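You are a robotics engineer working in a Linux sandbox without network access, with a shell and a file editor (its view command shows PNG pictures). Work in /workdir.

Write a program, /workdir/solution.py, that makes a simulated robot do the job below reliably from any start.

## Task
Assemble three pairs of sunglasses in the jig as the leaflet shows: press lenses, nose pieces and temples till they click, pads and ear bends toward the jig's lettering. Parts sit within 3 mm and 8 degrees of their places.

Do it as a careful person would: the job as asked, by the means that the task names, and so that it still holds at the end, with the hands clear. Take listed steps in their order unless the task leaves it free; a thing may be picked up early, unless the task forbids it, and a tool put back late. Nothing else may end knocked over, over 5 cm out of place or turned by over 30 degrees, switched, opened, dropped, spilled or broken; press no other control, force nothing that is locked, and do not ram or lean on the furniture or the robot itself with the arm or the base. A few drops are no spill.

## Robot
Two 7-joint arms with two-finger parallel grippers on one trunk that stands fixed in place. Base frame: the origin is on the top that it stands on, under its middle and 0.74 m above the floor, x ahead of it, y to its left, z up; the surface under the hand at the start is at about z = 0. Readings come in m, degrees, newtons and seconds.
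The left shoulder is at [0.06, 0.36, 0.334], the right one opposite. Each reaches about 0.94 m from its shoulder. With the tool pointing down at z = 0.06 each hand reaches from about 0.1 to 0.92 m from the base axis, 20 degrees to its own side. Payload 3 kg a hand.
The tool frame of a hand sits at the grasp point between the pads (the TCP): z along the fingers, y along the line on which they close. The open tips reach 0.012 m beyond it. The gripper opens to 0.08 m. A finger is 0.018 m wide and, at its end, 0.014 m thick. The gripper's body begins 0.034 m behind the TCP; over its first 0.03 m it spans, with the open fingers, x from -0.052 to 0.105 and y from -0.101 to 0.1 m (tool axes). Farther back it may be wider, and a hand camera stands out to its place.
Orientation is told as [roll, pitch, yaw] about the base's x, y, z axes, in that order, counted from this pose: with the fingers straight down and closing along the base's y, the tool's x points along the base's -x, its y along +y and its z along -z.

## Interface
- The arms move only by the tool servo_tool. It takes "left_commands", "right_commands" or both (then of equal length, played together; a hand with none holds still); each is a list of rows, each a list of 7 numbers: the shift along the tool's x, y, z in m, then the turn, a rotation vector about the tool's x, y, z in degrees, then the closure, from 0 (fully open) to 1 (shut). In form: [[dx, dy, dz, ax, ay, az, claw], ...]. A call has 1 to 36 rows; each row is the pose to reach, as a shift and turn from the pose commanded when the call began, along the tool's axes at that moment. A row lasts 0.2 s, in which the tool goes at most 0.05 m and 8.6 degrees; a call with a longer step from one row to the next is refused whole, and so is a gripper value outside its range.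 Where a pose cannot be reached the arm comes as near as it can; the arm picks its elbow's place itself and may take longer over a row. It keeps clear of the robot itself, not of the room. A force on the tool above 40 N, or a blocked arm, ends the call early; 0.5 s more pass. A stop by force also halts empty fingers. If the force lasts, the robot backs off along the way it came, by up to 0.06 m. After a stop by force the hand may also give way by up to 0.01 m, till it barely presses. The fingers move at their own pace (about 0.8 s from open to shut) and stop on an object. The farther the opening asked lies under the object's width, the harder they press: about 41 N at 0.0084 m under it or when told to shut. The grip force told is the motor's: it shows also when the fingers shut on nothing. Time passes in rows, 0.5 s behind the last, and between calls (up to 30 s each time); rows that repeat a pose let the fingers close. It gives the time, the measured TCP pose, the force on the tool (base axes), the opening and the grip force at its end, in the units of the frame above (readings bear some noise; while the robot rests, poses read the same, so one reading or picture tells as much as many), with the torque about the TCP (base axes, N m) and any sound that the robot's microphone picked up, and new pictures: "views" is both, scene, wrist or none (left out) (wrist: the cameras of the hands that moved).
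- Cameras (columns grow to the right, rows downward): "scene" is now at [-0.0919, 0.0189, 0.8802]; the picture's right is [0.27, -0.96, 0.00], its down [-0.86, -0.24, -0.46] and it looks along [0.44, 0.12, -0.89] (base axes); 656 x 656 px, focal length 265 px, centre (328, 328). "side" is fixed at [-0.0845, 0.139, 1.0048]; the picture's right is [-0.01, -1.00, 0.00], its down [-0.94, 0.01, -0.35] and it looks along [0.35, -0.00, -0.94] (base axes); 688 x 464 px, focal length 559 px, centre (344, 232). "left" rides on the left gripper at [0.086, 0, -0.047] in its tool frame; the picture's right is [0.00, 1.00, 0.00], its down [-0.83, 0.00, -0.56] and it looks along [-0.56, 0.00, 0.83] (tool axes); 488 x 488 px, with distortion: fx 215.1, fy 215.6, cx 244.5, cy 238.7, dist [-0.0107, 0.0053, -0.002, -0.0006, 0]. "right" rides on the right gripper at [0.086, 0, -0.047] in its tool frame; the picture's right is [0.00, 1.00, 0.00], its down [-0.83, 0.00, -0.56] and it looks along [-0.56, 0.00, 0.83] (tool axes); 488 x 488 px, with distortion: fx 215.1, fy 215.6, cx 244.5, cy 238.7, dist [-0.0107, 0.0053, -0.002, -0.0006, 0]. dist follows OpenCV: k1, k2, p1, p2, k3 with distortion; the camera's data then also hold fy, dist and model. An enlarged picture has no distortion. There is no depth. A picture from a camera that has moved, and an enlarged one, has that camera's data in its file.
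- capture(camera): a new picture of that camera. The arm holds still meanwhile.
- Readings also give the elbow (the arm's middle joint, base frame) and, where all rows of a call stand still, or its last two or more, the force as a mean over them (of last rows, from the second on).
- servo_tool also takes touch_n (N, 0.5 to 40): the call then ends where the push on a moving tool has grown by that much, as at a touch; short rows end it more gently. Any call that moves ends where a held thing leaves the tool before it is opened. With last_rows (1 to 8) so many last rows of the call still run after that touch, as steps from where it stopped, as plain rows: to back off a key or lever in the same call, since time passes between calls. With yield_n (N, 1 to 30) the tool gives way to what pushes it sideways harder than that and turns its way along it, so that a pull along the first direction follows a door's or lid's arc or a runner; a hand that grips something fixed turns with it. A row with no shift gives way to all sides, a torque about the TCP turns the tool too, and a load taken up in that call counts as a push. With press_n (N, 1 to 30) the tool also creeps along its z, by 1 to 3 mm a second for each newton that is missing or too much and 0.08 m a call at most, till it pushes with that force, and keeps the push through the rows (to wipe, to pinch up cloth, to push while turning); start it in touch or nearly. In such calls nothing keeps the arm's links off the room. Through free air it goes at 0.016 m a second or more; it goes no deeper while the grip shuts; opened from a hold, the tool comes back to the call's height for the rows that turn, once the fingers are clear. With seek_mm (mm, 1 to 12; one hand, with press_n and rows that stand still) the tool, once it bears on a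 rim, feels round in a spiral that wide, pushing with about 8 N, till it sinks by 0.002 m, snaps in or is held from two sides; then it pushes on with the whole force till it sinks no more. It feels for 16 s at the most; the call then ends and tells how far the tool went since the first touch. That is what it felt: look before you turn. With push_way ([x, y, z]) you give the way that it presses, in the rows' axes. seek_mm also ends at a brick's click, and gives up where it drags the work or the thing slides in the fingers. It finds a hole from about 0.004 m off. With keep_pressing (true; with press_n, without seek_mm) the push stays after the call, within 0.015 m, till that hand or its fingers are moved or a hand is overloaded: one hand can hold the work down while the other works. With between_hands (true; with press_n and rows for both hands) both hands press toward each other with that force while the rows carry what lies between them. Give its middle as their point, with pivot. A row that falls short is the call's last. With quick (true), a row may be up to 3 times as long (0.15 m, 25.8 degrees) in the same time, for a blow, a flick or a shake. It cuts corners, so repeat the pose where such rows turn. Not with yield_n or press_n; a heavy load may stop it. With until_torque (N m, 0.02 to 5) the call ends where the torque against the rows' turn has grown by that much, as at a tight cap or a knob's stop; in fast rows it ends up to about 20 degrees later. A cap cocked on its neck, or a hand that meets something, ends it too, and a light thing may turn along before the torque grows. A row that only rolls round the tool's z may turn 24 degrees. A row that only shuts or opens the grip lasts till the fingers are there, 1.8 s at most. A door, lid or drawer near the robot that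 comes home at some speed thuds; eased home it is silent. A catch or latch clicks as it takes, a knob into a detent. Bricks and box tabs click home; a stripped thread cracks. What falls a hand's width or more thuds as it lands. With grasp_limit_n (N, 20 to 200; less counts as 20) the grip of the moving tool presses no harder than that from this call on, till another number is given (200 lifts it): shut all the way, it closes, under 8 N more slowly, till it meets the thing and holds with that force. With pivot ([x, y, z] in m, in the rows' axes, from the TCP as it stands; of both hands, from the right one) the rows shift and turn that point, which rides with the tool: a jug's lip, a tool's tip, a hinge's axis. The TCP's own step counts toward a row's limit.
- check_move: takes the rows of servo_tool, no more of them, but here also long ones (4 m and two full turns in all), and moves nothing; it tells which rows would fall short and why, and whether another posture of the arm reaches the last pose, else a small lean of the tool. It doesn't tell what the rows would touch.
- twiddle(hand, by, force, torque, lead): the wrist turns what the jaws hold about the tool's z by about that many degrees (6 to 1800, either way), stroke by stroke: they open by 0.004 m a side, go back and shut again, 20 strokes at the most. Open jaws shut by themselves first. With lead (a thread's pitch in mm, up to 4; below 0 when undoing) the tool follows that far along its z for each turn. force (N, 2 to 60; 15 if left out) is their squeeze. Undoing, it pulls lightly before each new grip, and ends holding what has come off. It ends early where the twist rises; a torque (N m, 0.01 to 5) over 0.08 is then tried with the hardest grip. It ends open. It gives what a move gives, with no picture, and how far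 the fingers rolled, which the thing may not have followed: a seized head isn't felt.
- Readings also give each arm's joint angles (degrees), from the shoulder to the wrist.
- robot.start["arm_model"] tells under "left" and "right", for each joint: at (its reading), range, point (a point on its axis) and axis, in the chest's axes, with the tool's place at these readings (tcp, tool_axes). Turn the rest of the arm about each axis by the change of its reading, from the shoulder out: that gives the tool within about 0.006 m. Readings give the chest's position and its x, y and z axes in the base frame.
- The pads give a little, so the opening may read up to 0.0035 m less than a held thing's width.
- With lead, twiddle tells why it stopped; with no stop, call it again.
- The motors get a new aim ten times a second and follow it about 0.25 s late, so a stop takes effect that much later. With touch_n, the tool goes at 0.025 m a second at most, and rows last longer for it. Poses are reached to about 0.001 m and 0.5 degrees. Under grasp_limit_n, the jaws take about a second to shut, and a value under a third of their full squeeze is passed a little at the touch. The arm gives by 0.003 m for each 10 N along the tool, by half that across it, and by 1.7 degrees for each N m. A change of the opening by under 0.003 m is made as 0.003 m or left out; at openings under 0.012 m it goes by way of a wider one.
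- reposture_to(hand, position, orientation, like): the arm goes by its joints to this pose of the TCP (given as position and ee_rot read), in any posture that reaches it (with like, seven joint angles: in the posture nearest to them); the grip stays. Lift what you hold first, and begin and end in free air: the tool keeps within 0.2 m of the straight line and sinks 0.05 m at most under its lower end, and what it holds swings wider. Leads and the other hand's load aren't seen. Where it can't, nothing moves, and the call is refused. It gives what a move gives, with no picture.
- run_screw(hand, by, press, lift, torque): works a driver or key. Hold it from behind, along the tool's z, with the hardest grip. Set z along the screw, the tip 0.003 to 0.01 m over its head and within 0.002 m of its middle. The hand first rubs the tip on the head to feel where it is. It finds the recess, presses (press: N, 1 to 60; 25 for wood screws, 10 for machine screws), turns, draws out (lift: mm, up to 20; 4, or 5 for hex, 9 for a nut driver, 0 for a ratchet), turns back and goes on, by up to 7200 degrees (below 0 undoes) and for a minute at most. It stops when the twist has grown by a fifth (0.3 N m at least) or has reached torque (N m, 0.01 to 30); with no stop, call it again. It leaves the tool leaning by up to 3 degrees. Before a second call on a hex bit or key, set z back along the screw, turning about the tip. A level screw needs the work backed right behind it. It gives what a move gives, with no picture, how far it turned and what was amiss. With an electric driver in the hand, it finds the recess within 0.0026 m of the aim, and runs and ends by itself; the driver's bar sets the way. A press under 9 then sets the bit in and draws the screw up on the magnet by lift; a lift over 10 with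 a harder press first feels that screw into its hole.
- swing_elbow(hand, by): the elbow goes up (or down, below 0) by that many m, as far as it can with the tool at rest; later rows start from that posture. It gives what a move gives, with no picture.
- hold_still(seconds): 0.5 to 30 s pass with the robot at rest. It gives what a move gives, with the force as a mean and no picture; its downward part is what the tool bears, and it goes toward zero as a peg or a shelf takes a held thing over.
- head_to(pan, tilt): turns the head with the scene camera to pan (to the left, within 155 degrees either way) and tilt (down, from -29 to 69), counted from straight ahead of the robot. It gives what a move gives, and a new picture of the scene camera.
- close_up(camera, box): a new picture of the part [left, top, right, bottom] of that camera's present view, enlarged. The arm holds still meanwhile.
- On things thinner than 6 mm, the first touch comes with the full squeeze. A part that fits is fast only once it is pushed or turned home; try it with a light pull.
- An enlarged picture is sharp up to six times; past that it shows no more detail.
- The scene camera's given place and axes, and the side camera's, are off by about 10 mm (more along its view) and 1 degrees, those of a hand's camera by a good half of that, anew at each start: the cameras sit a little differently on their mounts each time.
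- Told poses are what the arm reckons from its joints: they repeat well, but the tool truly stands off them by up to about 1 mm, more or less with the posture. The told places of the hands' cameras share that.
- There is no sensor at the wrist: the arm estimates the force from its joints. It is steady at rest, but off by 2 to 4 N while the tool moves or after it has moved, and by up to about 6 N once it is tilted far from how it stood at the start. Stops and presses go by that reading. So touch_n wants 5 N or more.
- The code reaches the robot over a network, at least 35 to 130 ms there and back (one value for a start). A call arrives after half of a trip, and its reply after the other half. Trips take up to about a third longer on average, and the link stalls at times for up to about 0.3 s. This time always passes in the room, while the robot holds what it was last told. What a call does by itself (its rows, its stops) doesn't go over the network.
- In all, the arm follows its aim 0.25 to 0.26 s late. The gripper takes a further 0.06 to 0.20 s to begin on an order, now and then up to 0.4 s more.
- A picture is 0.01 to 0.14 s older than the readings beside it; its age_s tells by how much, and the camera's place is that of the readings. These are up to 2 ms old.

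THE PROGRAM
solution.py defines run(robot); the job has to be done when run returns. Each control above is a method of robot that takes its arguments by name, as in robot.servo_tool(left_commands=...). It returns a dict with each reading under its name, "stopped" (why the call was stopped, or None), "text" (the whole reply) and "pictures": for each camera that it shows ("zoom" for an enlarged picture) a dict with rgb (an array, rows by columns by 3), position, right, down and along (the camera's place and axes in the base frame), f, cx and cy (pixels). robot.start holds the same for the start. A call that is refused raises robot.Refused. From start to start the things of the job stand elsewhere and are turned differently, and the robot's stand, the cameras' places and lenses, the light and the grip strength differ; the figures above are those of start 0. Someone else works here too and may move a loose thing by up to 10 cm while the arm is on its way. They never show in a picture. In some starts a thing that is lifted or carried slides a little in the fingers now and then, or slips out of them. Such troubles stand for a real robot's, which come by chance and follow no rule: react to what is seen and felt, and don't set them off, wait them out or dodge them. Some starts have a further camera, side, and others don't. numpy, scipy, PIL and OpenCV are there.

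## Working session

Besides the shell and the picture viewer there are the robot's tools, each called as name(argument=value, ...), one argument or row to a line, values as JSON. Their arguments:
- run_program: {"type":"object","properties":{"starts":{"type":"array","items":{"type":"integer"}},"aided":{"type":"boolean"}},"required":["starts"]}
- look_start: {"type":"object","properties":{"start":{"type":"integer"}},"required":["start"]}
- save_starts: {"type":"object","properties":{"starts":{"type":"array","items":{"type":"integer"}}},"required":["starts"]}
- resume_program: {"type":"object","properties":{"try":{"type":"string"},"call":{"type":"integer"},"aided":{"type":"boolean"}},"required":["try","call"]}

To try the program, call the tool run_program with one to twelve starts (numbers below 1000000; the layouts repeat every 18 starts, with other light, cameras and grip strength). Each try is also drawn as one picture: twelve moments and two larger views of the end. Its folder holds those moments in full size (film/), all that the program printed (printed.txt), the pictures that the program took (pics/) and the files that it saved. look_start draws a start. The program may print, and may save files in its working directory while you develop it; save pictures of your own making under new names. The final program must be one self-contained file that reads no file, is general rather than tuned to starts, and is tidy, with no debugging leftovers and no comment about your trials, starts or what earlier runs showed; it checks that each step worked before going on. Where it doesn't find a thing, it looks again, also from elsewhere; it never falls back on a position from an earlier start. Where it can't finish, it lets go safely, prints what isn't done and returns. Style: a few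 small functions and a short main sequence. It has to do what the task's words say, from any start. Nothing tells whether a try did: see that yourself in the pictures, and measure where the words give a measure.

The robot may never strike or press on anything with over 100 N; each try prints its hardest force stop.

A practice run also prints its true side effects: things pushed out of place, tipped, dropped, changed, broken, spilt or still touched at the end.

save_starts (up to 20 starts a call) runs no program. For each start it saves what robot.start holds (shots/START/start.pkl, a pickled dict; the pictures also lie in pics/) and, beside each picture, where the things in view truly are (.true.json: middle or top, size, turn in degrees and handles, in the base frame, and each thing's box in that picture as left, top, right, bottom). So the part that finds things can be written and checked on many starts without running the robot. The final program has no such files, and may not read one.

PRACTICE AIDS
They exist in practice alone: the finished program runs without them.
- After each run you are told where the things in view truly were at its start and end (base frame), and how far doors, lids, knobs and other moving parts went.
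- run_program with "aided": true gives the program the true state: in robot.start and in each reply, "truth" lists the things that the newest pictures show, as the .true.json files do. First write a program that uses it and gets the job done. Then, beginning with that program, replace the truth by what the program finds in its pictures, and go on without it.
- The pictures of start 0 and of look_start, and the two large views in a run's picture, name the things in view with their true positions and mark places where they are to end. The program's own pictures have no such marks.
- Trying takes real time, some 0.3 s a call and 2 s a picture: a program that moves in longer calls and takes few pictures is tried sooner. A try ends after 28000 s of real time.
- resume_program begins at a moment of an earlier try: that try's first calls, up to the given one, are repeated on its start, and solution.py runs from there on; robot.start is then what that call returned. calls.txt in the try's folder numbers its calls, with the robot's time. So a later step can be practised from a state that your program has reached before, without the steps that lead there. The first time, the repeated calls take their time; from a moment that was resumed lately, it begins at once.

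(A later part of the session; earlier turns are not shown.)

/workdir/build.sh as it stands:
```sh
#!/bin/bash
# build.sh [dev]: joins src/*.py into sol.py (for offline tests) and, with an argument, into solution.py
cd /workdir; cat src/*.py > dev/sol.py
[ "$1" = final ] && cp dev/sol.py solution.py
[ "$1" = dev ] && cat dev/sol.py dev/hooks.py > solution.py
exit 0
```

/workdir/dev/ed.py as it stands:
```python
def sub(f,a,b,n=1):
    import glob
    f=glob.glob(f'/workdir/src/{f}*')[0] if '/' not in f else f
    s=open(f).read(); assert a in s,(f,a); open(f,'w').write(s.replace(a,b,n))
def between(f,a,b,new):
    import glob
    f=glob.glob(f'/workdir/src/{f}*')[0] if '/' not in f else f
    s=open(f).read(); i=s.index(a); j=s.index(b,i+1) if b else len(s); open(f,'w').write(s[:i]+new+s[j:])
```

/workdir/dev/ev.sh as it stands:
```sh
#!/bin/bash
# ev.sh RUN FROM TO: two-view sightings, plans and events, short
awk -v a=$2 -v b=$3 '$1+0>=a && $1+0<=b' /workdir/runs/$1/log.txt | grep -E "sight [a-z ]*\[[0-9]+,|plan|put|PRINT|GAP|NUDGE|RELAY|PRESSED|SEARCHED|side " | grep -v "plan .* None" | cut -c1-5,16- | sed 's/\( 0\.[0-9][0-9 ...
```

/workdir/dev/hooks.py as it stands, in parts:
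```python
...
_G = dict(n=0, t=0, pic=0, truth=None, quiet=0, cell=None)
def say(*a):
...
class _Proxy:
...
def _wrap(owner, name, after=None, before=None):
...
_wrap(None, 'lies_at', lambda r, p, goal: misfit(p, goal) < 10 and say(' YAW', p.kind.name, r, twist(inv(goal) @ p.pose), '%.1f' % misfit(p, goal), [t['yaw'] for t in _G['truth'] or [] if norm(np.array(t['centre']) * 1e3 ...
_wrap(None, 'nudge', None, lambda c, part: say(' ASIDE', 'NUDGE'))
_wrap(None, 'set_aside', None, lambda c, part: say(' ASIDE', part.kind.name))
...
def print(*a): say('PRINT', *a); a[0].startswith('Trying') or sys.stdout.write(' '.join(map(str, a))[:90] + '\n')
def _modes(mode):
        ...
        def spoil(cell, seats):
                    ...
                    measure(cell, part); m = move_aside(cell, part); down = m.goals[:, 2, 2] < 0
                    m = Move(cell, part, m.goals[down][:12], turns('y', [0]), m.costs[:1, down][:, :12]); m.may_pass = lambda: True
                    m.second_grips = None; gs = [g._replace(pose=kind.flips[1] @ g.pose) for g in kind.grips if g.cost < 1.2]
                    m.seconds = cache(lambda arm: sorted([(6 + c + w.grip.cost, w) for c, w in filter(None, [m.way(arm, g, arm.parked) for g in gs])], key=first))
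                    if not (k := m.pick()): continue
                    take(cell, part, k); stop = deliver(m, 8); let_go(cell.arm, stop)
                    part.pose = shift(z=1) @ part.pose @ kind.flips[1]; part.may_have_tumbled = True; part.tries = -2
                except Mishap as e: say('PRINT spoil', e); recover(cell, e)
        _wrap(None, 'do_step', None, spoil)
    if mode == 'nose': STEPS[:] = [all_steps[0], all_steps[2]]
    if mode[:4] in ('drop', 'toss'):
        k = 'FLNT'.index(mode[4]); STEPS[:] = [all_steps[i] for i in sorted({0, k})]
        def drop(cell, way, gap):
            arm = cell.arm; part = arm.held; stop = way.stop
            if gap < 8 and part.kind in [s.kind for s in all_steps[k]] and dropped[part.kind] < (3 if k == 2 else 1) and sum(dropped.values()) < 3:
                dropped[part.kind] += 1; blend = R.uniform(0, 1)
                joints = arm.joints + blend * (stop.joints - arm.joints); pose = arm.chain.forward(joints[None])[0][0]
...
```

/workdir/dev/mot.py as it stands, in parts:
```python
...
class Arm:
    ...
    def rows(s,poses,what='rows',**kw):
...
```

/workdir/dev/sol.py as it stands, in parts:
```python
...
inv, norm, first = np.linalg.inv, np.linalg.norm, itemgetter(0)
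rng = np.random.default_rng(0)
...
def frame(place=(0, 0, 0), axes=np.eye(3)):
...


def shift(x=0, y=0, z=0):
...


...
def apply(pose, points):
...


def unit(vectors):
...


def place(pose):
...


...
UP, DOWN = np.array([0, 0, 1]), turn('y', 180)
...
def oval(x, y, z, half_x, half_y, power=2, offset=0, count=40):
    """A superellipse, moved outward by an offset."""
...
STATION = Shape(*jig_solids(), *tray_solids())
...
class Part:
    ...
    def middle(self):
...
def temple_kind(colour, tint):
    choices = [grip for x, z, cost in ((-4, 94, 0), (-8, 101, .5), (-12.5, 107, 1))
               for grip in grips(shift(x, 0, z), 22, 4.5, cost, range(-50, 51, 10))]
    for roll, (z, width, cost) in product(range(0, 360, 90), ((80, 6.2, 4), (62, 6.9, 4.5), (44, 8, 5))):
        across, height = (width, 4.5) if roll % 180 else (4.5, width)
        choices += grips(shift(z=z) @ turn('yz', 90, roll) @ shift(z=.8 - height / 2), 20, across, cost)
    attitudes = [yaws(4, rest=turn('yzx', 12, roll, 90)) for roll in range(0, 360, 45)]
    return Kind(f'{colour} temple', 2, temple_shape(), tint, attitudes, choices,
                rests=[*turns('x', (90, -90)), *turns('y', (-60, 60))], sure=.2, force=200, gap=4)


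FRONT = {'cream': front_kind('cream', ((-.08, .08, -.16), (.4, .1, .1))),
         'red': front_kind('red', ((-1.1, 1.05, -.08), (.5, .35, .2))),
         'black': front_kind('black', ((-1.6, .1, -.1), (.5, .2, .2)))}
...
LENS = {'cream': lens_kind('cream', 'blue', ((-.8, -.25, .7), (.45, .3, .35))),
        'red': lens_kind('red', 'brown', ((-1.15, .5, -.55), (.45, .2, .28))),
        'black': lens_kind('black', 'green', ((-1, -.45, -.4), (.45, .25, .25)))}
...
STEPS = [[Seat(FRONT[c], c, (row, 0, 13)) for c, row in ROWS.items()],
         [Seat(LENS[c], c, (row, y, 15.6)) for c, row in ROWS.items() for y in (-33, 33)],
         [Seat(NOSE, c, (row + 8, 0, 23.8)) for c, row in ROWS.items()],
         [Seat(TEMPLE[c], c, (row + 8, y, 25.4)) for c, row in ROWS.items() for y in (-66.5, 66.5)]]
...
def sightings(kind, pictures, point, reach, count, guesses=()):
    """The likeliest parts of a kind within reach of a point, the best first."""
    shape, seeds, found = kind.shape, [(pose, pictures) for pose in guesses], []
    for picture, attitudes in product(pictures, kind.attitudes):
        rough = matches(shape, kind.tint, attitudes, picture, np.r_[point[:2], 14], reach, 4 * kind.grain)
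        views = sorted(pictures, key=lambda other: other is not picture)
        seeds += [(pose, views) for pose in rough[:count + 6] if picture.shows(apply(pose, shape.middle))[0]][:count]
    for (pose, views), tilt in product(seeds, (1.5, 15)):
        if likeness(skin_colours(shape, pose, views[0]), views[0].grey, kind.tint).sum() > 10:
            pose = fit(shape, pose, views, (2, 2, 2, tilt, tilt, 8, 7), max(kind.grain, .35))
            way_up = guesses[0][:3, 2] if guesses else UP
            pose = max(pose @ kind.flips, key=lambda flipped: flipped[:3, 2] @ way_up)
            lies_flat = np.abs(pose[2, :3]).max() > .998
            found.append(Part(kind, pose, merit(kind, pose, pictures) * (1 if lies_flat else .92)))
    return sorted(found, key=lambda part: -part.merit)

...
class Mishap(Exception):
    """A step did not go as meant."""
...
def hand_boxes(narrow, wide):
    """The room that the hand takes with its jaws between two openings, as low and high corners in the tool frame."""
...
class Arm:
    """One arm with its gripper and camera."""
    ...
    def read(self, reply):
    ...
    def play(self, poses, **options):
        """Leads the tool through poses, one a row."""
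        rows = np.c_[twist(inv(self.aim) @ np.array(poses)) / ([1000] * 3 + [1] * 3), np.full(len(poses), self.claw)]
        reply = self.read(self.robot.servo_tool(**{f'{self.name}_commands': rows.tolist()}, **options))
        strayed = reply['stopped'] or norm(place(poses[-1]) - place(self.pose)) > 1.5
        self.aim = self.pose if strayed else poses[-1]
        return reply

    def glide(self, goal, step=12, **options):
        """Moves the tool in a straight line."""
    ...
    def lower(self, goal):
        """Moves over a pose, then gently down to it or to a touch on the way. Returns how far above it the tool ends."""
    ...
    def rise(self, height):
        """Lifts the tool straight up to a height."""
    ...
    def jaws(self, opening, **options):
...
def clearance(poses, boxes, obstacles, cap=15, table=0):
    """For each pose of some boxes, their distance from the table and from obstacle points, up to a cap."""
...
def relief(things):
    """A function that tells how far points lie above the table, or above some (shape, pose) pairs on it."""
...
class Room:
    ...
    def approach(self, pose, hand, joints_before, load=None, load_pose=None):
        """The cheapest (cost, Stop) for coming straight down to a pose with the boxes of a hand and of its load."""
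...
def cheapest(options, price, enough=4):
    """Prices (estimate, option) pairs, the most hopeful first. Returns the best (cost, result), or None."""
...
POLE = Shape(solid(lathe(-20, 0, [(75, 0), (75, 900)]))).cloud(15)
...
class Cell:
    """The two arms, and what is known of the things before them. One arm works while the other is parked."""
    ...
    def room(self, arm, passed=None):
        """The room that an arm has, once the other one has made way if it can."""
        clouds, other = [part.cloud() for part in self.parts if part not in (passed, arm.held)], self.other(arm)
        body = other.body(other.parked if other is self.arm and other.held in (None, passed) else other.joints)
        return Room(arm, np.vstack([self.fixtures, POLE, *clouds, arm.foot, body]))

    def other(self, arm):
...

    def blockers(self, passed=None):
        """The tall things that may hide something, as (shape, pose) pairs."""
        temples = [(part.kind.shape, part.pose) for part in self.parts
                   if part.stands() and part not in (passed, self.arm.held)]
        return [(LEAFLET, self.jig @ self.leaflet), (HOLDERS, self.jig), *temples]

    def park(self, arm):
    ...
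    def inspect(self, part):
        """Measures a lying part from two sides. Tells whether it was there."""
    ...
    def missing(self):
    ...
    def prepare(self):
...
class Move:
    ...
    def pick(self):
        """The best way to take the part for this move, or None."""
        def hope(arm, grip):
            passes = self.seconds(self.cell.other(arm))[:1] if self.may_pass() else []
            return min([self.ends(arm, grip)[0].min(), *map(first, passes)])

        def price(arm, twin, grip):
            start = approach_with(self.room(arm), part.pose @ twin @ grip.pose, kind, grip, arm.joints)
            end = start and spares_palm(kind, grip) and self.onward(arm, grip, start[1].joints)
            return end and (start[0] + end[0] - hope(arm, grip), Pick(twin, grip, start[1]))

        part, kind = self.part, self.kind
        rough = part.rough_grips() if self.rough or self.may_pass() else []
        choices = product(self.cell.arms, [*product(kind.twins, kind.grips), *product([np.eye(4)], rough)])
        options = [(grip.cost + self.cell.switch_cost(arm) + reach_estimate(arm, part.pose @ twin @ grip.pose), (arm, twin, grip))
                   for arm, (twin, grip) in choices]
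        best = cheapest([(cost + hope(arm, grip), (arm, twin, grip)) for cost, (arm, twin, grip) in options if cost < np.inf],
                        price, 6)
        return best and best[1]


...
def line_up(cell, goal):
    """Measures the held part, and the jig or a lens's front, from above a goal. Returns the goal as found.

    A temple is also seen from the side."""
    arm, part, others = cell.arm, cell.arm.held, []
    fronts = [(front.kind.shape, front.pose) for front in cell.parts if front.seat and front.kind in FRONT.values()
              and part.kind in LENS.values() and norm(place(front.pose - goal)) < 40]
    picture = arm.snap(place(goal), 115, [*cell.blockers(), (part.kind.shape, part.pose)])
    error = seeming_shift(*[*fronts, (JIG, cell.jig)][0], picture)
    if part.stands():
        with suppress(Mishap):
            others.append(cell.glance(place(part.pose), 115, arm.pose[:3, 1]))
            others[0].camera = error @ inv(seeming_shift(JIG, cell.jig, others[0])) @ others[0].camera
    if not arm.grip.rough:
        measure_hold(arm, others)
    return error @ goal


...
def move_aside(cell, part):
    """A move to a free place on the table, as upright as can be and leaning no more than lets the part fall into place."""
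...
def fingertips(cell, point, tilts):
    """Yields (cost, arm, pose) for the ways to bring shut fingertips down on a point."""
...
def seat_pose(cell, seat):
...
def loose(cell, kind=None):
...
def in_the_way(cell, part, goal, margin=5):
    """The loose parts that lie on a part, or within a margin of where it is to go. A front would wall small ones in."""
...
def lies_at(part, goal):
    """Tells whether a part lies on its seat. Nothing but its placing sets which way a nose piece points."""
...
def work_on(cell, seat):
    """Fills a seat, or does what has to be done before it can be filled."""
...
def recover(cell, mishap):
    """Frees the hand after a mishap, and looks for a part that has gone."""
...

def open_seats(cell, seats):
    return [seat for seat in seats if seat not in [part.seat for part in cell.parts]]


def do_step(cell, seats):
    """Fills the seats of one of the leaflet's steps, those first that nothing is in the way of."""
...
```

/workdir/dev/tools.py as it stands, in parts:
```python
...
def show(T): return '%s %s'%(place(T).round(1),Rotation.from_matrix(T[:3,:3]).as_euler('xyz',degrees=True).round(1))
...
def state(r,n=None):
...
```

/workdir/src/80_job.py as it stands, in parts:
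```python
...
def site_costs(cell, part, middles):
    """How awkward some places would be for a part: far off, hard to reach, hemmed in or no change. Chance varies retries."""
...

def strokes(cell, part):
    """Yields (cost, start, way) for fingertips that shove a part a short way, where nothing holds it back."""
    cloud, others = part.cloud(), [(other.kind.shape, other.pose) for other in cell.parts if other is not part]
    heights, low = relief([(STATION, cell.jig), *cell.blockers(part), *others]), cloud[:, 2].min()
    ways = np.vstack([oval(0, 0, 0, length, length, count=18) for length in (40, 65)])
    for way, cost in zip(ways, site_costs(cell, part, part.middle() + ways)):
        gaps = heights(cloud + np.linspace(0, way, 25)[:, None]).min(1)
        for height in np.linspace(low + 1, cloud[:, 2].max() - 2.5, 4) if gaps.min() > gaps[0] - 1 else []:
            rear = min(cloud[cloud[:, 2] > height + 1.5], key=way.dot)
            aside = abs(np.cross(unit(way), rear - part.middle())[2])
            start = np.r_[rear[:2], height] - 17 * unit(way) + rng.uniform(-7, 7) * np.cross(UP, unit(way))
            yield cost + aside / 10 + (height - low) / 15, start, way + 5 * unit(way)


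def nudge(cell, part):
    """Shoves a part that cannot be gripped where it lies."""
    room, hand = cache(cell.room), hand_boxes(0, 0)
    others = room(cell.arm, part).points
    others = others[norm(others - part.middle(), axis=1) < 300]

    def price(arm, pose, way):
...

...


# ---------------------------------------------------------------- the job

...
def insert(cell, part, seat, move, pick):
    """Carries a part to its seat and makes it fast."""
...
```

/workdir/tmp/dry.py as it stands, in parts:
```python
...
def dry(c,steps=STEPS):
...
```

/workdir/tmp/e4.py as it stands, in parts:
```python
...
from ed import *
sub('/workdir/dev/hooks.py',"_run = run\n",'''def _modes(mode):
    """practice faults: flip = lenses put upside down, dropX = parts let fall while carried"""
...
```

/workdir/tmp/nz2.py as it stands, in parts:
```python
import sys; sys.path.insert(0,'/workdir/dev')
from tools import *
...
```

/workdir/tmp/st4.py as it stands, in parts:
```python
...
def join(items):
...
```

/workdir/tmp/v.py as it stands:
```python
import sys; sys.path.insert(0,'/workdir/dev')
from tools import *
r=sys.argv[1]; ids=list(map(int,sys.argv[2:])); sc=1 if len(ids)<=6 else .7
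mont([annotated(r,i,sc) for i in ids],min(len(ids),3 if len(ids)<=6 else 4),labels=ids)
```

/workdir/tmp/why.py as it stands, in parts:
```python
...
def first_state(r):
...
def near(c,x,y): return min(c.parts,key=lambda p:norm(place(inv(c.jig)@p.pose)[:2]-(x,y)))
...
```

```bash
cd /workdir && cp -r src tmp/src_036 && cat > tmp/e1.py <<'EOF'
import sys; sys.path.insert(0,'/workdir/dev')
from ed import *
sub('40',"way_up = guesses[0][:3, 2] if guesses else UP","way_up = guesses[0][:3, 2] + .6 * UP if guesses else UP")
sub('40',"""    for roll, (z, width, cost) in product(range(0, 360, 90), ((80, 6.2, 4), (62, 6.9, 4.5), (44, 8, 5))):
""","""    places = (80, 6.2, 4), (62, 6.9, 4.5), (44, 8, 5), (28, 9.3, 6), (16, 9.6, 7)
    for roll, (z, width, cost) in product(range(0, 360, 90), places):
""")
between('80',"def strokes(cell, part):","# ---------------------------------------------------------------- the job",'''def strokes(cell, part):
    """Yields (cost, start, way, dip) for fingertips that shove a part where nothing holds it back, or drag it by its top."""
    cloud, others = part.cloud(), [(other.kind.shape, other.pose) for other in cell.parts if other is not part]
    heights, low = relief([(STATION, cell.jig), *cell.blockers(part), *others]), cloud[:, 2].min()
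    ways = np.vstack([oval(0, 0, 0, length, length, count=18) for length in (20, 40, 65)])
    for way, cost in zip(ways, site_costs(cell, part, part.middle() + ways) + 4 * (norm(ways, axis=1) < 30)):
        gaps = heights(cloud + np.linspace(0, way, 25)[:, None]).min(1)
        if gaps.min() < gaps[0] - 1:
            continue
        for height in np.linspace(low + 1, cloud[:, 2].max() - 2.5, 4):
            rear = min(cloud[cloud[:, 2] > height + 1.5], key=way.dot)
            aside = abs(np.cross(unit(way), rear - part.middle())[2])
            start = np.r_[rear[:2], height] - 17 * unit(way) + rng.uniform(-7, 7) * np.cross(UP, unit(way))
            yield cost + aside / 10 + (height - low) / 15, start, way + 5 * unit(way), 0
        top = min(cloud, key=lambda point: norm(point - part.middle()) / 4 - point[2])
        yield cost + 6, np.r_[top[:2], cloud[norm(cloud - top, axis=1) < 20, 2].max() + 1], way, 4


''' + open('/workdir/src/80_job.py').read().split('def nudge(cell, part):')[1].join(['def nudge(cell, part):','']).split("# ---------------------------------------------------------------- the job")[0])
EOF
python tmp/e1.py && sed -n '/^def strokes/,/the job/p' src/80_job.py | tail -32; grep -n "WORK" runs/036_start42/log.txt | tail -30 | head -12; grep -n "WORK" runs/036_start37/log.txt | tail -40 | head -24;  dev/ev.sh 036_start40 0 9999 | grep -n -i "green" | head -30
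```

```text
            yield cost + aside / 10 + (height - low) / 15, start, way + 5 * unit(way), 0
        top = min(cloud, key=lambda point: norm(point - part.middle()) / 4 - point[2])
        yield cost + 6, np.r_[top[:2], cloud[norm(cloud - top, axis=1) < 20, 2].max() + 1], way, 4


def nudge(cell, part):
    """Shoves a part that cannot be gripped where it lies."""
    room, hand = cache(cell.room), hand_boxes(0, 0)
    others = room(cell.arm, part).points
    others = others[norm(others - part.middle(), axis=1) < 300]

    def price(arm, pose, way):
        poses = frame(np.linspace(0, way, 8)) @ pose
        if clearance(poses, hand[5:], others, 1).min() > .5 and clearance(poses, hand[:5], others, 1).min() > .5:
            offer = room(arm).approach(pose, hand, arm.joints)
            return offer and room(arm, part).approach(poses[-1], hand, arm.joints) and (offer[0], (offer[1], way))

    offer = cheapest([(cost + more, (arm, pose, way)) for cost, start, way in strokes(cell, part)
                      for more, arm, pose in fingertips(cell, start, range(-45, 46, 15))], price)
    if not offer:
        raise Mishap(f'a {part.kind.name} cannot be moved from where it lies')
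    stop, way = offer[1]
    stop.arm.jaws(0)
    cell.go(stop)
    stop.arm.failures.append(stop.pose)
    if stop.arm.lower(stop.pose) < 2:
        stop.arm.glide(frame(way) @ stop.pose, 3, touch_n=10)
        part.pose = frame(.85 * place(stop.arm.pose - stop.pose)) @ part.pose
    stop.arm.rise(stop.hover[2, 3])


# ---------------------------------------------------------------- the job
622: 464   898  262 WORK nose piece red (8, 0, 23.8)
639: 475   919  272 WORK nose piece red (8, 0, 23.8)
669: 497   967  286 WORK nose piece red (8, 0, 23.8)
682: 503   988  300 WORK nose piece black (80, 0, 23.8)
733: 542  1058  321 WORK nose piece black (80, 0, 23.8)
768: 568  1112  329 WORK nose piece black (80, 0, 23.8)
807: 596  1162  335 WORK nose piece cream (-64, 0, 23.8)
864: 639  1236  344 WORK nose piece red (8, 0, 23.8)
876: 644  1254  358 WORK nose piece red (8, 0, 23.8)
888: 649  1272  372 WORK nose piece red (8, 0, 23.8)
968: 714  1380  381 WORK nose piece black (80, 0, 23.8)
1169: 884  1728  522 WORK nose piece black (80, 0, 23.8)
302: 211   430  157 WORK black front black (72, 0, 13)
343: 239   481  166 WORK red front red (0, 0, 13)
364: 252   504  173 WORK red front red (0, 0, 13)
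407: 282   559  181 WORK cream temple cream (-64, -66.5, 25.4)
453: 313   617  194 WORK cream temple cream (-64, -66.5, 25.4)
496: 345   679  195 WORK cream temple cream (-64, 66.5, 25.4)
580: 405   793  210 WORK red temple red (8, -66.5, 25.4)
632: 442   861  224 WORK red temple red (8, -66.5, 25.4)
674: 469   912  236 WORK red temple red (8, -66.5, 25.4)
750: 527  1033  250 WORK red temple red (8, 66.5, 25.4)
770: 541  1072  261 WORK red temple red (8, 66.5, 25.4)
807: 565  1117  282 WORK red temple red (8, 66.5, 25.4)
824: 576  1156  294 WORK black temple black (80, -66.5, 25.4)
891: 624  1247  330 WORK black temple black (80, -66.5, 25.4)
929: 651  1299  331 WORK black temple black (80, 66.5, 25.4)
941: 656  1316  343 WORK black temple black (80, 66.5, 25.4)
953: 661  1338  361 WORK black temple black (80, 66.5, 25.4)
965: 666  1357  376 WORK red temple red (8, 66.5, 25.4)
1006: 693  1406  396 WORK red temple red (8, 66.5, 25.4)
1052: 727  1484  409 WORK black temple black (80, 66.5, 25.4)
1068: 736  1520  433 WORK black temple black (80, 66.5, 25.4)
1197: 835  1767  569 WORK black temple black (80, 66.5, 25.4)
1208: 840  1792  588 WORK black temple black (80, 66.5, 25.4)
1219: 845  1818  609 WORK black temple black (80, 66.5, 25.4)
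1: 86 sight green lens [26, 27] 0.62 [-76 -235 22][-0 -2 -1]  tilt 0
2: 90 sight green lens [28, 29] 0.52 [-68 -154 22][-0 -0 -0]  tilt 0
91: 666 sight green lens [158, 159] 0.60 [-76 -235 22][-0 -1 -1]  tilt 0
92: 666 plan green lens left cost 0 open 50 pick [-77 -234 35][1 -0 -91]
93: 676 PRINT DROP green lens
94: 678 a green lens slipped out of the fingers.
95: 689 sight green lens [162, 163, 162, 163] 0.53 [40 -83 9][0 -9 7]  tilt 8
97: 693 sight green lens [164, 165] 0.66 [-68 -154 22][-0 -0 -0]  tilt 0
98: 693 plan green lens right cost 0 open 50 pick [-69 -154 35][-0 0 89]
100: 708 GAP green lens 3.6
101: 722 PRESSED green lens True
102: 729 sight green lens [169, 170, 169, 170] 0.58 [40 -83 9][-0 -8 7]  tilt 8
103: 729 plan green lens left cost 4 open 57 rough pick [39 -83 22][-0 -0 -0]
105: 742 GAP green lens 1.0
106: 750 sight green lens [173, 174] 0.49 [-166 19 0][1 1 -4]  tilt 0
107: 750 plan green lens left cost 0 open 50 pick [-166 18 12][-1 1 -94]
110: 783 GAP green lens 5.8
111: 792 PRESSED green lens False
112: 799 sight green lens [185, 186, 185, 186] 0.60 [72 32 20][9 -3 -1]  tilt 11
113: 799 a green lens does not lie on its seat.
114: 805 sight green lens [187, 188, 187, 188] 0.56 [71 33 21][11 -3 -0]  tilt 11
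115: 805 plan green lens right cost 0 open 50 pick [70 31 33][-3 -1 89]
117: 819 GAP green lens 7.5
118: 825 GAP green lens 9.6
119: 828 a green lens does not go down.
121: 835 GAP green lens 0.8
122: 844 sight green lens [198, 199] 0.50 [-165 59 0][-0 2 0 ]  tilt 0
123: 844 plan green lens right cost 3 open 50 pick [-164 58 14][2 -9 89]
125: 858 GAP green lens 5.2
126: 867 PRESSED green lens False
```

```bash
cd /workdir && python tmp/v.py 036_start40 169 170 171 172 && awk '$1+0>=729 && $1+0<=745' runs/036_start40/log.txt | cut -c1-170
```

```text
 729  1400  326    pic 170 l
 729  1400  339   sight green lens [169, 170, 169, 170] 0.58 0.58 0.58 0.58 0.58 0.58 0.58 0.58 0.58 0.58 0.58 0.57 0.57 0.57 0.57 0.57 0.57 0.57 0.57 0.57 0.57 0.57 0.57
 729  1400  340  plan green lens None
 729  1400  340  ASIDE green lens
 729  1400  344  plan green lens left cost 4.9 open 57 rough pick [ 39.8 -83.2  22.1][-0.  -0.  -0.1]
 730  1420  344    . repos l  [405.  -63.6  63.5] [0 0 0] F [1 2 1] w0.0 q[ 50  27   0 127  -1  26  51]  
 731  1421  344    . servo l  [405.  -63.6  63.4] [0 0 0] F [1 2 1] w58.2   
 732  1421  344    pic 171 l
 732  1421  344   fit green lens [171] [ 40.8 -83.6   9. ][-0.1 -8.4  7.4] d [ 0.4 -0.4 -2.1  0.5  0.2 -0.4] sup 0.73
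 733  1423  344    . servo l  [405.9 -63.6  63.1] [ 1  0 -1] F [0 0 1] w58.2   
 734  1425  344    . servo l {'touch_n': 8} [405.6 -64.   38.5] [ 1  0 -1] F [1 1 1] w58.2   
 735  1429  344    . servo l {'touch_n': 6} [405.6 -63.6  20.1] [ 1  0 -1] F [0 1 0] w58.2   
 736  1430  344    . servo l {'grasp_limit_n': 22} [406.  -63.5  20.1] [0 0 0] F [-1  0  1] w47.4   
 737  1432  344    . servo l  [406.1 -63.7  63.8] [0 0 0] F [ 0  0 -1] w47.4   
 737  1432  344   put [-163.5   19.9   18.8][-0.6  8.6 -8. ] goal [-165.    20.     1.9][ 0.  0. -0.]
 738  1434  344    . repos l  [201.7  39.6  60.4] [-1  9 -8] F [ 0 -1  1] w47.4 q[ 47   9  19 161  18  16  40]  
 739  1434  344    pic 172 l
 739  1434  345   fit JIG [172] [-0.5 -0.8 -0.2][-0.  -0.1  0. ] d [-0.5 -0.8 -0.2 -0.  -0.1  0. ] sup 0.42
 740  1435  345    . servo l  [201.1  38.4  60.2] [-1  9 -8] F [ 0 -1  1] w47.4   
 741  1438  345    . servo l {'touch_n': 8} [201.3  38.9  28.8] [-1  9 -8] F [0 0 0] w47.4   
 742  1441  345    . servo l {'touch_n': 6} [201.2  38.3  13.5] [-1  9 -8] F [ 0 -1  0] w47.4   STOP l changed by as much as was asked; the commanded pose now lies on the
 742  1441  345  GAP green lens 1.0
 743  1443  345    . servo l  [201.2  38.4  13.6] [-1  9 -8] F [-1  0 -1] w47.4   
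 744  1444  345    . servo l  [201.2  38.4  13.6] [-1  9 -8] F [-1  0 -1] w57.6   
 745  1446  345    . servo l  [201.   38.2  60.2] [-1  9 -8] F [-1  0 -2] w57.6   
```

View /workdir/tmp/a.png

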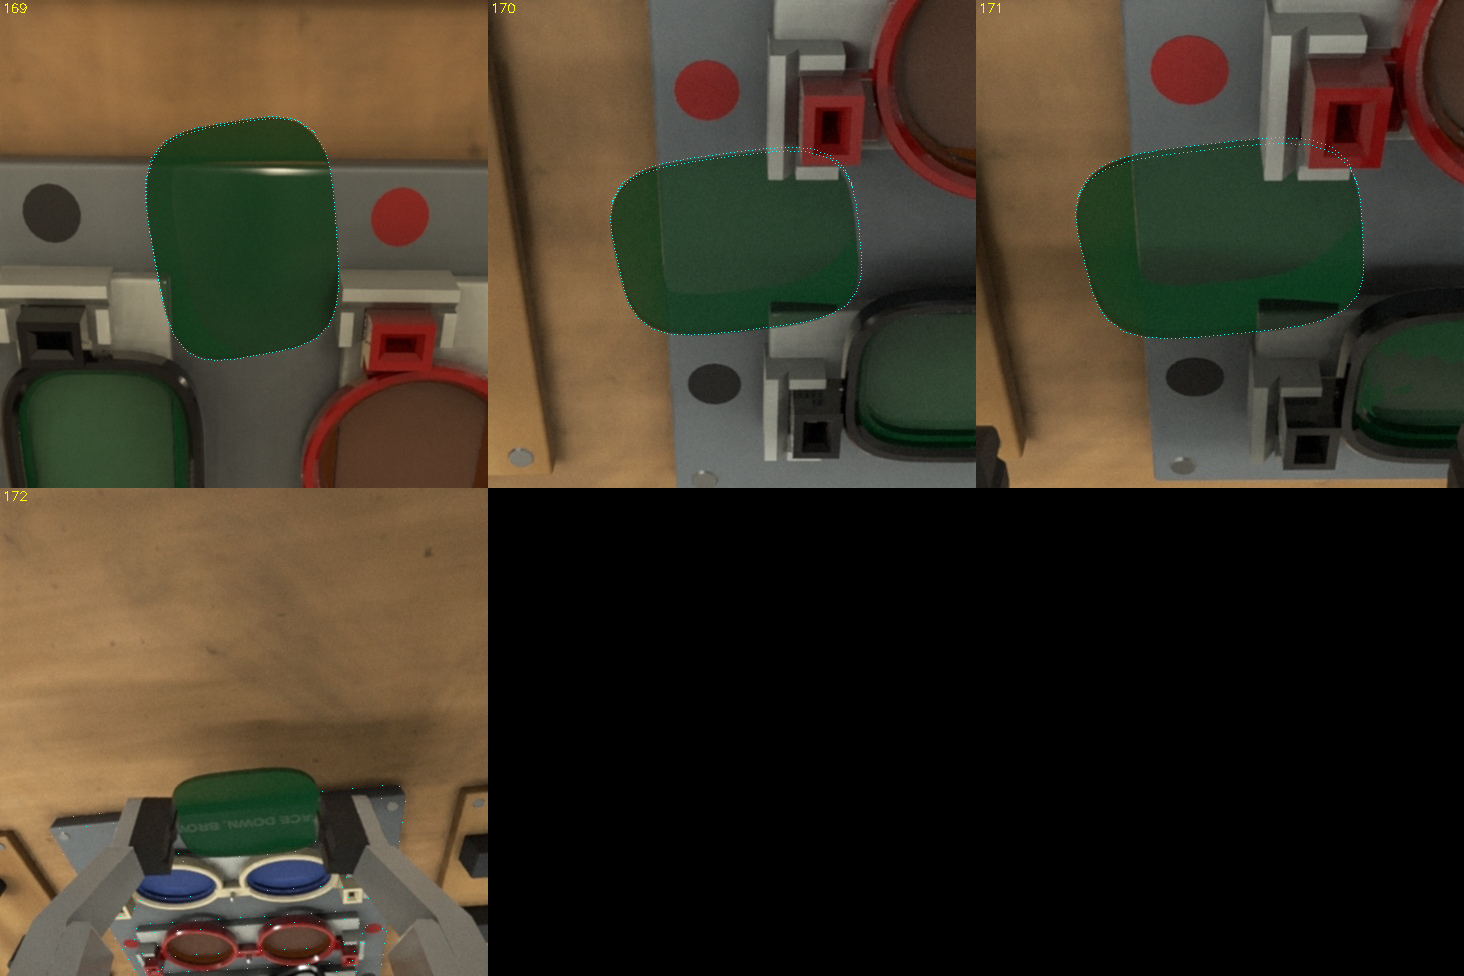

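```bash
cd /workdir && cat > tmp/e2.py <<'EOF'
import sys; sys.path.insert(0,'/workdir/dev')
from ed import *
between('80',"def nudge(cell, part):","# ---------------------------------------------------------------- the job",'''def nudge(cell, part):
    """Shoves or drags a part that cannot be gripped where it lies."""
    room, hand = cache(cell.room), hand_boxes(0, 0)
    others = room(cell.arm, part).points
    others = others[norm(others - part.middle(), axis=1) < 300]

    def price(arm, pose, way, dip):
        poses = frame(np.linspace(0, way, 8)) @ shift(z=-dip / 2) @ pose
        if clearance(poses, hand[5:], others, 1).min() > .5 and clearance(poses, hand[:5], others, 1).min() > .5:
            offer = room(arm).approach(pose, hand, arm.joints)
            return offer and room(arm, part).approach(poses[-1], hand, arm.joints) and (offer[0], (offer[1], way, dip))

    offer = cheapest([(cost + more, (arm, pose, *stroke)) for cost, start, *stroke in strokes(cell, part)
                      for more, arm, pose in fingertips(cell, start, range(-45, 46, 15))], price)
    if not offer:
        raise Mishap(f'a {part.kind.name} cannot be moved from where it lies')
    (arm, pose, hover, _), way, dip = offer[1]
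    arm.jaws(0)
    cell.go(offer[1][0])
    arm.failures.append(pose)
    if arm.lower(shift(z=-dip) @ pose) < 2 + dip:
        arm.glide(frame(way) @ shift(z=-dip / 4) @ arm.aim, 3, touch_n=10)
        part.pose = frame(.85 * place(arm.pose - pose) * (1, 1, 0)) @ part.pose
    arm.rise(hover[2, 3])


''')
sub('70','''        clouds, other = [part.cloud() for part in self.parts if part not in (passed, arm.held)], self.other(arm)
''','''        clouds, other = [part.cloud() for part in self.parts if part not in (passed, arm.held)], self.other(arm)
''')
sub('70',"[self.fixtures, POLE, *clouds, arm.foot, body]","[self.fixtures, POLE, *clouds, self.overhangs(), arm.foot, body]")
sub('70','''    def blockers(self, passed=None):''','''    def seated_fronts(self):
        return [part for part in self.parts if part.seat and part.kind in FRONT.values()]

    def overhangs(self):
        """Points just outside the lower edges of the seated fronts, which tip at a touch where they overhang their nests."""
        edges = [apply(front.pose, front.kind.cloud * (1.07, 1, 1)) for front in self.seated_fronts()]
        return np.vstack([np.zeros((0, 3)), *[points[points[:, 2] < 14] for points in edges]])

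    def tucks(self, part):
        """Tells whether a part may reach under a seated front."""
        return (KDTree(self.overhangs()[:, :2]).query(part.cloud()[part.cloud()[:, 2] < 12, :2])[0] < 2.5).any()

    def blockers(self, passed=None):''')
sub('80','''        part, kind = self.part, self.kind
        rough =''','''        part, kind = self.part, self.kind
        if self.cell.tucks(part) and part.tries % 4:
            return None
        rough =''')
sub('80','''        """The best way to take the part for this move, or None."""''','''        """The best way to take the part for this move, or None. One that is tucked under a front is rather slid out."""''')
sub('80','''    fronts = [(front.kind.shape, front.pose) for front in cell.parts if front.seat and front.kind in FRONT.values()
              and part.kind in LENS.values() and norm(place(front.pose - goal)) < 40]''','''    fronts = [(front.kind.shape, front.pose) for front in cell.seated_fronts()
              if part.kind in LENS.values() and norm(place(front.pose - goal)) < 40]''')
between('80',"def open_seats(cell, seats):",None,'''def check_fronts(cell):
    """A front that is not found in its nest counts as loose again."""
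    for front in cell.seated_fronts():
        goal = front.pose
        if cell.inspect(front) and lies_at(front, goal):
            front.pose = goal
        else:
            front.seat = None


def open_steps(cell):
    """The seats that are still to be filled, by the leaflet's steps."""
    filled = [part.seat for part in cell.parts]
    return list(filter(None, ([seat for seat in seats if seat not in filled] for seats in STEPS)))


def assemble(cell):
    """Fills the seats step by step, in each step those first that nothing is in the way of."""
    tries = Counter()

    def trouble(seat):
        goal = seat_pose(cell, seat)
        return tries[seat] // 3 + min([len(in_the_way(cell, part, goal)) for part in loose(cell, seat.kind)], default=9)

    while open_steps(cell):
        seat = min(open_steps(cell)[0], key=trouble)
        tries[seat] += 1 if loose(cell, seat.kind) else 10
        if tries[seat] > 42:
            raise Mishap(f'gave up on a {seat.kind.name}')
        try:
            work_on(cell, seat) if tries[seat] % 6 else check_fronts(cell)
        except Mishap as mishap:
            print(f'Trying again: {mishap}.')
            recover(cell, mishap)


def run(robot):
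    cell = Cell(robot)
    try:
        cell.prepare()
        assemble(cell)
        check_fronts(cell)
    except Mishap as mishap:
        print(f'Stopped: {mishap}.')
    undone = [f'{seat.kind.name} of the {seat.colour} pair' for seats in open_steps(cell) for seat in seats]
    print('Not done: ' + ', '.join(undone) if undone else 'All three pairs are assembled.')
    with suppress(Mishap):
        cell.park(cell.arm)
''')
sub('50','''        reply = self.read(self.robot.servo_tool(**{f'{self.name}_commands': rows.tolist()}, **options))
''','''        try:
            reply = self.read(self.robot.servo_tool(**{f'{self.name}_commands': rows.tolist()}, **options))
        except self.robot.Refused:
            raise Mishap(f'the {self.name} arm refused a move') from None
''')
sub('/workdir/dev/hooks.py',"> 3600","> 5200")
sub('/workdir/dev/hooks.py',"        _wrap(None, 'do_step', None, spoil)","        _wrap(None, 'work_on', None, lambda cell, seat: seat.kind in LENS.values() and not _G.get('spoilt') and (_G.update(spoilt=1), spoil(cell, all_steps[1])))")
sub('/workdir/dev/hooks.py',"_wrap(None, 'nudge', None,","_wrap(None, 'check_fronts', lambda r, c: say(' ASIDE', 'FRONTS', len(c.seated_fronts())))\n_wrap(None, 'nudge', None,")
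EOF
python tmp/e2.py && ./build.sh && cat > tmp/t10.py <<'EOF'
import sys; sys.path.insert(0,'/workdir/tmp')
from why import *
class Stop_(Exception): pass
def go(self,stop): raise Stop_(stop)
Cell.go=go; Arm.jaws=lambda *a,**k:None
import sol
och=sol.cheapest
def test(r,n,x,y):
    c=state(r,n); p=near(c,x,y)
    for b in c.arms: b.width=30
    print(r,p.kind.name,show(inv(c.jig)@p.pose),'tucks',c.tucks(p),'tries',p.tries); t=time.time()
    p.tries=1
    k=move_aside(c,p).pick(); print(' pick',k and (k.stop.arm.name,k.grip.cost,show(inv(c.jig)@k.stop.pose@DOWN)),time.time()-t); t=time.time()
    last=[]
    def ch(o,pr,*a):
        r=och(o,pr,*a); last.append(r); return r
    sol.cheapest=ch
    try: nudge(c,p)
    except Stop_ as s: o=last[-1]; print(' nudge %.1f'%o[0],o[1][0].arm.name,show(inv(c.jig)@o[1][0].pose@DOWN),o[1][1:],time.time()-t)
    except Mishap as e: print(' ',e,time.time()-t)
    sol.cheapest=och
if __name__=='__main__':
    test('036_start42',644,-19,3); test('036_start37',661,57,215); test('036_start40',725,40,-83); test('036_start46',1794,-35,6); test('036_start46',1819,-39,-39); test('036_start46',1829,-35,-72)
EOF
python tmp/t10.py
```

```text
036_start42 nose piece [-19.8   3.6  16.8] [ -4.3 -14.4  30.4] tucks False tries 3
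 pick None 10.603399991989136
 nudge 13.3 right [-8.7 23.5 32.4] [-0.   0.  -0.1] (array([-19.15, -16.07,   0.  ]), 0) 0.5069329738616943
036_start37 black temple [ 56.8 216.   10.1] [  90.2    1.4 -143.5] tucks False tries 2
 pick None 1.8069438934326172
 nudge 16.7 left [ 20.5 270.7  25. ] [ 0. -0. 15.] (array([ 11.29, -64.01,   0.  ]), 4) 3.631653308868408
036_start40 green lens [ 40.8 -83.4  10.9] [ 0.6 -9.3  7.5] tucks False tries 0
 pick ('right', np.float64(4.649643143163955), '[ 40.  -83.6  24.3] [  0.  -12.    9.9]') 3.767265796661377
 nudge 13.3 right [ 59.1 -81.   29. ] [ 0.  -0.  29.6] (array([ -6.95, -39.39,   0.  ]), 4) 4.604790210723877
036_start46 nose piece [-35.8   6.3  13.5] [  89.6   18.4 -106.8] tucks True tries 0
 pick None 0.6530616283416748
 nudge 12.7 right [-34.2  35.8  37.1] [  0.   -0.  134.8] (array([ -7.81, -44.32,   0.  ]), 0) 0.5719020366668701
036_start46 nose piece [-38.1 -48.8  17. ] [-88.7  18.4  80.2] tucks False tries 2
 pick ('right', np.float64(4.837446546210985), '[-41.  -54.5  26.4] [  0.   24.  179.8]') 6.615482568740845
 nudge 7.4 right [-42.  -26.3  29.8] [  0.    0.  179.8] (array([ 12.16, -68.94,   0.  ]), 0) 0.4231691360473633
036_start46 nose piece [-35.2 -65.7  14.1] [-89.   17.5  80.8] tucks False tries 3
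 pick ('right', np.float64(4.8771736638200105), '[-38.  -71.4  23.2] [  0.   24.  179.8]') 4.233787298202515
 nudge 8.1 right [-40.8 -43.6  26.8] [  0.    0.  179.8] (array([  7.81, -44.32,   0.  ]), 0) 0.6636178493499756
```

```bash
cd /workdir && python - <<'EOF'
import sys; sys.path.insert(0,'/workdir/dev')
from ed import *
sub('70',"part.cloud()[:, 2] < 12, :2]","part.cloud()[:, 2] < 13.5, :2]")
EOF
./build.sh dev && python - <<'EOF'
import sys; sys.path.insert(0,'/workdir/tmp')
from t10 import *
test('036_start40',725,40,-83)
c=state('036_start48'); print([ (p.kind.name,c.tucks(p)) for p in c.parts if p.seat and c.tucks(p)], len(c.overhangs()))
c=first_state('036_start48'); print(c.tucks(c.parts[-1]), open_steps(c)[0][0][1:], len(open_steps(c)))
EOF
printf "37 dropT\n40 tossL\n42 dropN\n36 dropN\n38 dropL\n39 tossN\n" > tmp/modes.txt; ls tmp/resume.txt; python -c "
import ast;ast.parse(open('/workdir/solution.py').read())"; python tmp/dry.py 3 2>&1 | tail -5
```

```text
036_start40 green lens [ 40.8 -83.4  10.9] [ 0.6 -9.3  7.5] tucks False tries 0
 pick ('right', np.float64(4.649643143163955), '[ 40.  -83.6  24.3] [  0.  -12.    9.9]') 3.629265785217285
 nudge 9.5 right [ 36.3 -42.8  23.9] [  0.   -0.  179.6] (array([  7.81, -44.32,   0.  ]), 0) 1.226595163345337
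[('red front', np.True_), ('black front', np.True_), ('cream front', np.True_)] 2269
False ('cream', (-72, 0, 13)) 4
                                      ~~~^^^
  File "/workdir/tmp/dry.py", line 56, in dry
    for seats in steps: do_step(c,[s for s in seats if s.kind not in c.missing()])
                        ^^^^^^^
NameError: name 'do_step' is not definedls: cannot access 'tmp/resume.txt': No such file or directory
```

```bash
cd /workdir && python - <<'EOF'
import sys; sys.path.insert(0,'/workdir/dev')
from ed import *
sub('70',"""        return (KDTree(self.overhangs()[:, :2]).query(part.cloud()[part.cloud()[:, 2] < 13.5, :2])[0] < 2.5).any()
""","""        points = part.cloud()
        return points[:, 2].min() < 12 and (KDTree(self.overhangs()).query(points[points[:, 2] < 15.5])[0] < 4).any()
""")
EOF
cat tmp/dry.py | sed -n 40,70p
```

```text
sol.make_fast=make_fast
_w=sol.work_on
def work_on(c,seat):
    if out.count('NUDGE')+sum(o[0]=='[' for o in out)>5: raise KeyboardInterrupt
    t=time.time(); out.append('| '+seat.kind.name.replace(' ','_'))
    try: _w(c,seat)
    finally:
        if time.time()-t>8: out.append('(%.0fs)'%(time.time()-t))
sol.work_on=work_on
sol.print=lambda s: out.append('['+s[14:60]+']')
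def dry(c,steps=STEPS):
    out.clear(); T0=time.time()
    for p in c.parts:
        p.may_have_tumbled=False
        if not p.stands() and not p.seat: gap=c.heights(p.cloud()).min(); p.pose=shift(z=-max(gap,-15)*(gap<2.5))@p.pose
    try:
        for seats in steps: do_step(c,[s for s in seats if s.kind not in c.missing()])
    except (Mishap,KeyboardInterrupt) as m: out.append('STOPPED '+str(m))
    import re
    return '%.0fs '%(time.time()-T0)+re.sub(r'\| \w+ [LR][012]\.\d (?=\||$)','',' '.join(out)+' ')
if __name__=='__main__':
    for L in map(int,sys.argv[1:]):
        c=first_state(R[L]); print(L,R[L],dry(c),flush=True)
```

```bash
cd /workdir && python - <<'EOF'
import sys; sys.path.insert(0,'/workdir/dev')
from ed import *
sub('/workdir/tmp/dry.py',"        for seats in steps: do_step(c,[s for s in seats if s.kind not in c.missing()])","        sol.check_fronts=lambda c:None; miss=c.missing(); sol.STEPS=[[s for s in seats if s.kind not in miss] for seats in steps]; assemble(c)")
EOF
./build.sh dev && python - <<'EOF'
import sys; sys.path.insert(0,'/workdir/tmp')
from t10 import *
test('036_start40',725,40,-83)
c=state('036_start48'); print([ (p.kind.name,c.tucks(p)) for p in c.parts if p.seat and c.tucks(p)], len(c.overhangs()))
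c=first_state('036_start48'); print(c.tucks(c.parts[-1]), open_steps(c)[0][0][1:], len(open_steps(c)))
EOF
(python tmp/dry.py 3 6 17 & python tmp/dry.py 10 5 13; wait) 2>&1 | cut -c1-600
```

```text
036_start40 green lens [ 40.8 -83.4  10.9] [ 0.6 -9.3  7.5] tucks False tries 0
 pick ('right', np.float64(4.649643143163955), '[ 40.  -83.6  24.3] [  0.  -12.    9.9]') 3.5817129611968994
 nudge 9.5 right [ 36.3 -42.8  23.9] [  0.   -0.  179.6] (array([  7.81, -44.32,   0.  ]), 0) 1.2198779582977295
[] 2269
False ('cream', (-72, 0, 13)) 4
3 030_start39 10s 
10 024_start28 24s | cream_front R4.0 | black_front R0.2 aside:nose piece->[150  89] | nose_piece Rr3.4 aside:nose piece->[150 -31] 
6 030_start42 39s | green_lens R3.2 | green_lens R3.2 | nose_piece Rr4.3 aside:nose piece->[ 508 -171] | nose_piece Rr4.0 aside:nose piece->[150 -50] | black_temple L0.5 (10s) 
5 030_start41 32s | green_lens NUDGE | green_lens NUDGE | green_lens NUDGE | green_lens NUDGE | green_lens Lr5.3 aside:green lens->[550 378] | nose_piece Rr4.0 aside:nose piece->[150 100] 
17 025_start35 21s | red_front R1.5 aside:nose piece->[199  59] | red_front R0.2 aside:nose piece->[200 -61] | nose_piece Lr3.6 aside:nose piece->[ 200 -141] 
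13 025_start31 395s | cream_front R0.0 aside:red front->[160  80] | cream_front R0.2 aside:nose piece->[200 -80] | nose_piece (62s) [a nose piece cannot be moved from where it lie] | nose_piece (64s) [a nose piece cannot be moved from where it lie] | nose_piece (64s) [a nose piece cannot be moved from where it lie] | nose_piece (65s) [a nose piece cannot be moved from where it lie] | nose_piece (64s) [a nose piece cannot be moved from where it lie] | nose_piece (64s) [a nose piece cannot be moved from where it lie] STOPPED  
```

```bash
cd /workdir && sed -n 1,39p tmp/dry.py; grep -c NUDGE runs/03[0-6]*/log.txt | grep -v ":0"; dev/ev.sh 033_start41 0 9999 | grep -B3 -A6 NUDGE | head -40; dev/ev.sh 033_start49 0 9999 | grep " N " | head -30
```

```text
import sys; sys.path.insert(0,'/workdir/dev'); sys.path.insert(0,'/workdir/tmp')
from tools import *
from why import first_state
R={}
for d in sorted(glob.glob('runs/02[45]_*')+glob.glob('runs/030_*')):
    if glob.glob(d+'/s/*.pkl'): R[int(d.split('start')[1])%18]=d.split('/')[1]
out=[]
def go(c,stop):
    if c.arm and stop.arm is not c.arm: c.arm.joints,c.arm.pose,c.arm.aim=c.arm.parked,c.arm.parking,c.arm.parking
    c.arm=stop.arm
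    if not find_route(c.room(stop.arm),stop.joints): out.append('NOROUTE'); stop.arm.failures.append(stop.pose); raise Mishap('no way')
    a=stop.arm; a.joints,a.pose,a.aim=stop.joints,stop.hover,stop.hover
    if a.held: a.held.pose=a.pose@inv(a.grip.pose)
Cell.go=go; Cell.park=lambda c,a:None; Cell.search=lambda *a:None
def jaws(a,w,**k): a.width=w
Arm.jaws=jaws; Arm.rise=lambda *a:None
def lower(a,g): a.pose=a.aim=g; return 0
Arm.lower=lower
def glide(a,g,*b,**k): a.pose=a.aim=g; out.append('NUDGE')
Arm.glide=glide; Arm.press=lambda a:True
sol.measure=lambda *a:None
def take(c,p,k):
    c.go(k.stop); a=c.arm; a.held,a.grip,a.width=p,k.grip,k.grip.width; p.pose=a.pose@inv(k.grip.pose)
    out.append('%s%s%.1f'%(a.name[0].upper(),'r' if k.grip.rough else '',k.grip.cost))
sol.take=take
def set_on(c,way,gap):
    c.go(way.stop); c.arm.held.pose=way.goal; c.arm.snapped=True
    if gap==8: 
        p=c.arm.held; out.append('aside:%s->%s'%(p.kind.name,p.middle().round().astype(int)[:2]))
        p.pose=min(p.kind.rests,key=lambda r:angle(r[2,:3],p.pose[2,:3])) if False else p.pose
    return way.stop
sol.set_on=set_on
def let_go(a,stop): a.held=None
sol.let_go=let_go
def hand_over(c,second):
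    g,t=meeting(c,second); p=c.arm.held; c.go(g); c.arm.held=None; c.arm.joints=c.arm.parked; c.arm=t.arm; a=t.arm
    a.held,a.grip,a.width,a.joints,a.pose=p,second,second.width,t.joints,t.pose; out.append('RELAY')
sol.hand_over=hand_over
def make_fast(c,p,seat): p.pose,p.seat=seat_pose(c,seat),seat
runs/030_start36/log.txt:42
runs/030_start38/log.txt:38
runs/030_start39/log.txt:3
runs/030_start40/log.txt:4
runs/030_start41/log.txt:1
runs/030_start42/log.txt:30
runs/030_start47/log.txt:5
runs/030_start52/log.txt:1
runs/033_start37/log.txt:2
runs/033_start40/log.txt:12
runs/033_start41/log.txt:1
runs/033_start42/log.txt:6
runs/033_start47/log.txt:1
runs/033_start49/log.txt:2
runs/033_start55/log.txt:1
runs/036_start37/log.txt:27
runs/036_start40/log.txt:14
runs/036_start42/log.txt:20
runs/036_start46/log.txt:3
runs/036_start53/log.txt:2
 395 GAP green lens 4.2
 407 PRESSED green lens True
 412 sight green lens [91, 92] 0.45 [-76 -259 17 ][25 -3 -0]  tilt 24
 412 ASIDE NUDGE
 425 a green lens is no longer where it was.
 428 SEARCHED missing []
 432 sight green lens [96, 97] 0.54 [-78 -260 19][16 -0 -13]  tilt 15
 432 plan green lens left cost 5 open 47 rough pick [-77 -259 28][-0 35 80]
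 455 the left arm found no way.
 470 sight green lens [98, 99] 0.61 [-78 -260 18][14 0 -12]  tilt 15
 85 sight N [23, 24] 0.51 [-161 -199 4][-0 0 75]  tilt 0
 95 sight N [27, 28] 0.23 [173 -218 17][88 15 -178]  tilt 21
 104 sight N [31, 32] 0.46 [-86 -51 19][-9 -18 28]  tilt 21
 108 sight N [33, 34] 0.48 [-85 -51 19][-9 -18 28]  tilt 21
 313 sight N [90, 91] 0.44 [-88 -56 19][-9 -14 39]  tilt 17
 313 plan N left cost 0 open 30 pick [-96 -63 25][4 6 -159]
 329 GAP N 0.5
 657 sight N [155, 156] 0.50 [-161 -198 5][0 0 74]  tilt 0
 657 plan N right cost 0 open 30 pick [-162 -207 14][-0 0 57]
 675 GAP N 1.1
 689 PRESSED N True
 694 sight N [160, 161] 0.53 [-157 -299 5][0 0 -0]  tilt 0
 694 plan N right cost 0 open 30 pick [-165 -297 14][0 0 17]
 709 GAP N 1.4
 723 PRESSED N True
 727 sight N [165, 166] 0.50 [130 -136 5][0 0 -76]  tilt 0
 727 plan N right cost 3 open 31 rough pick [133 -130 13][0 -0 -9]
 743 GAP N 0.6
 756 sight N [169, 170] 0.34 [-169 -179 5][1 2 -179]  tilt 0
 756 plan N left cost 0 open 30 pick [-161 -177 14][-0 -2 -17]
 773 GAP N 1.5
 786 PRESSED N True
```

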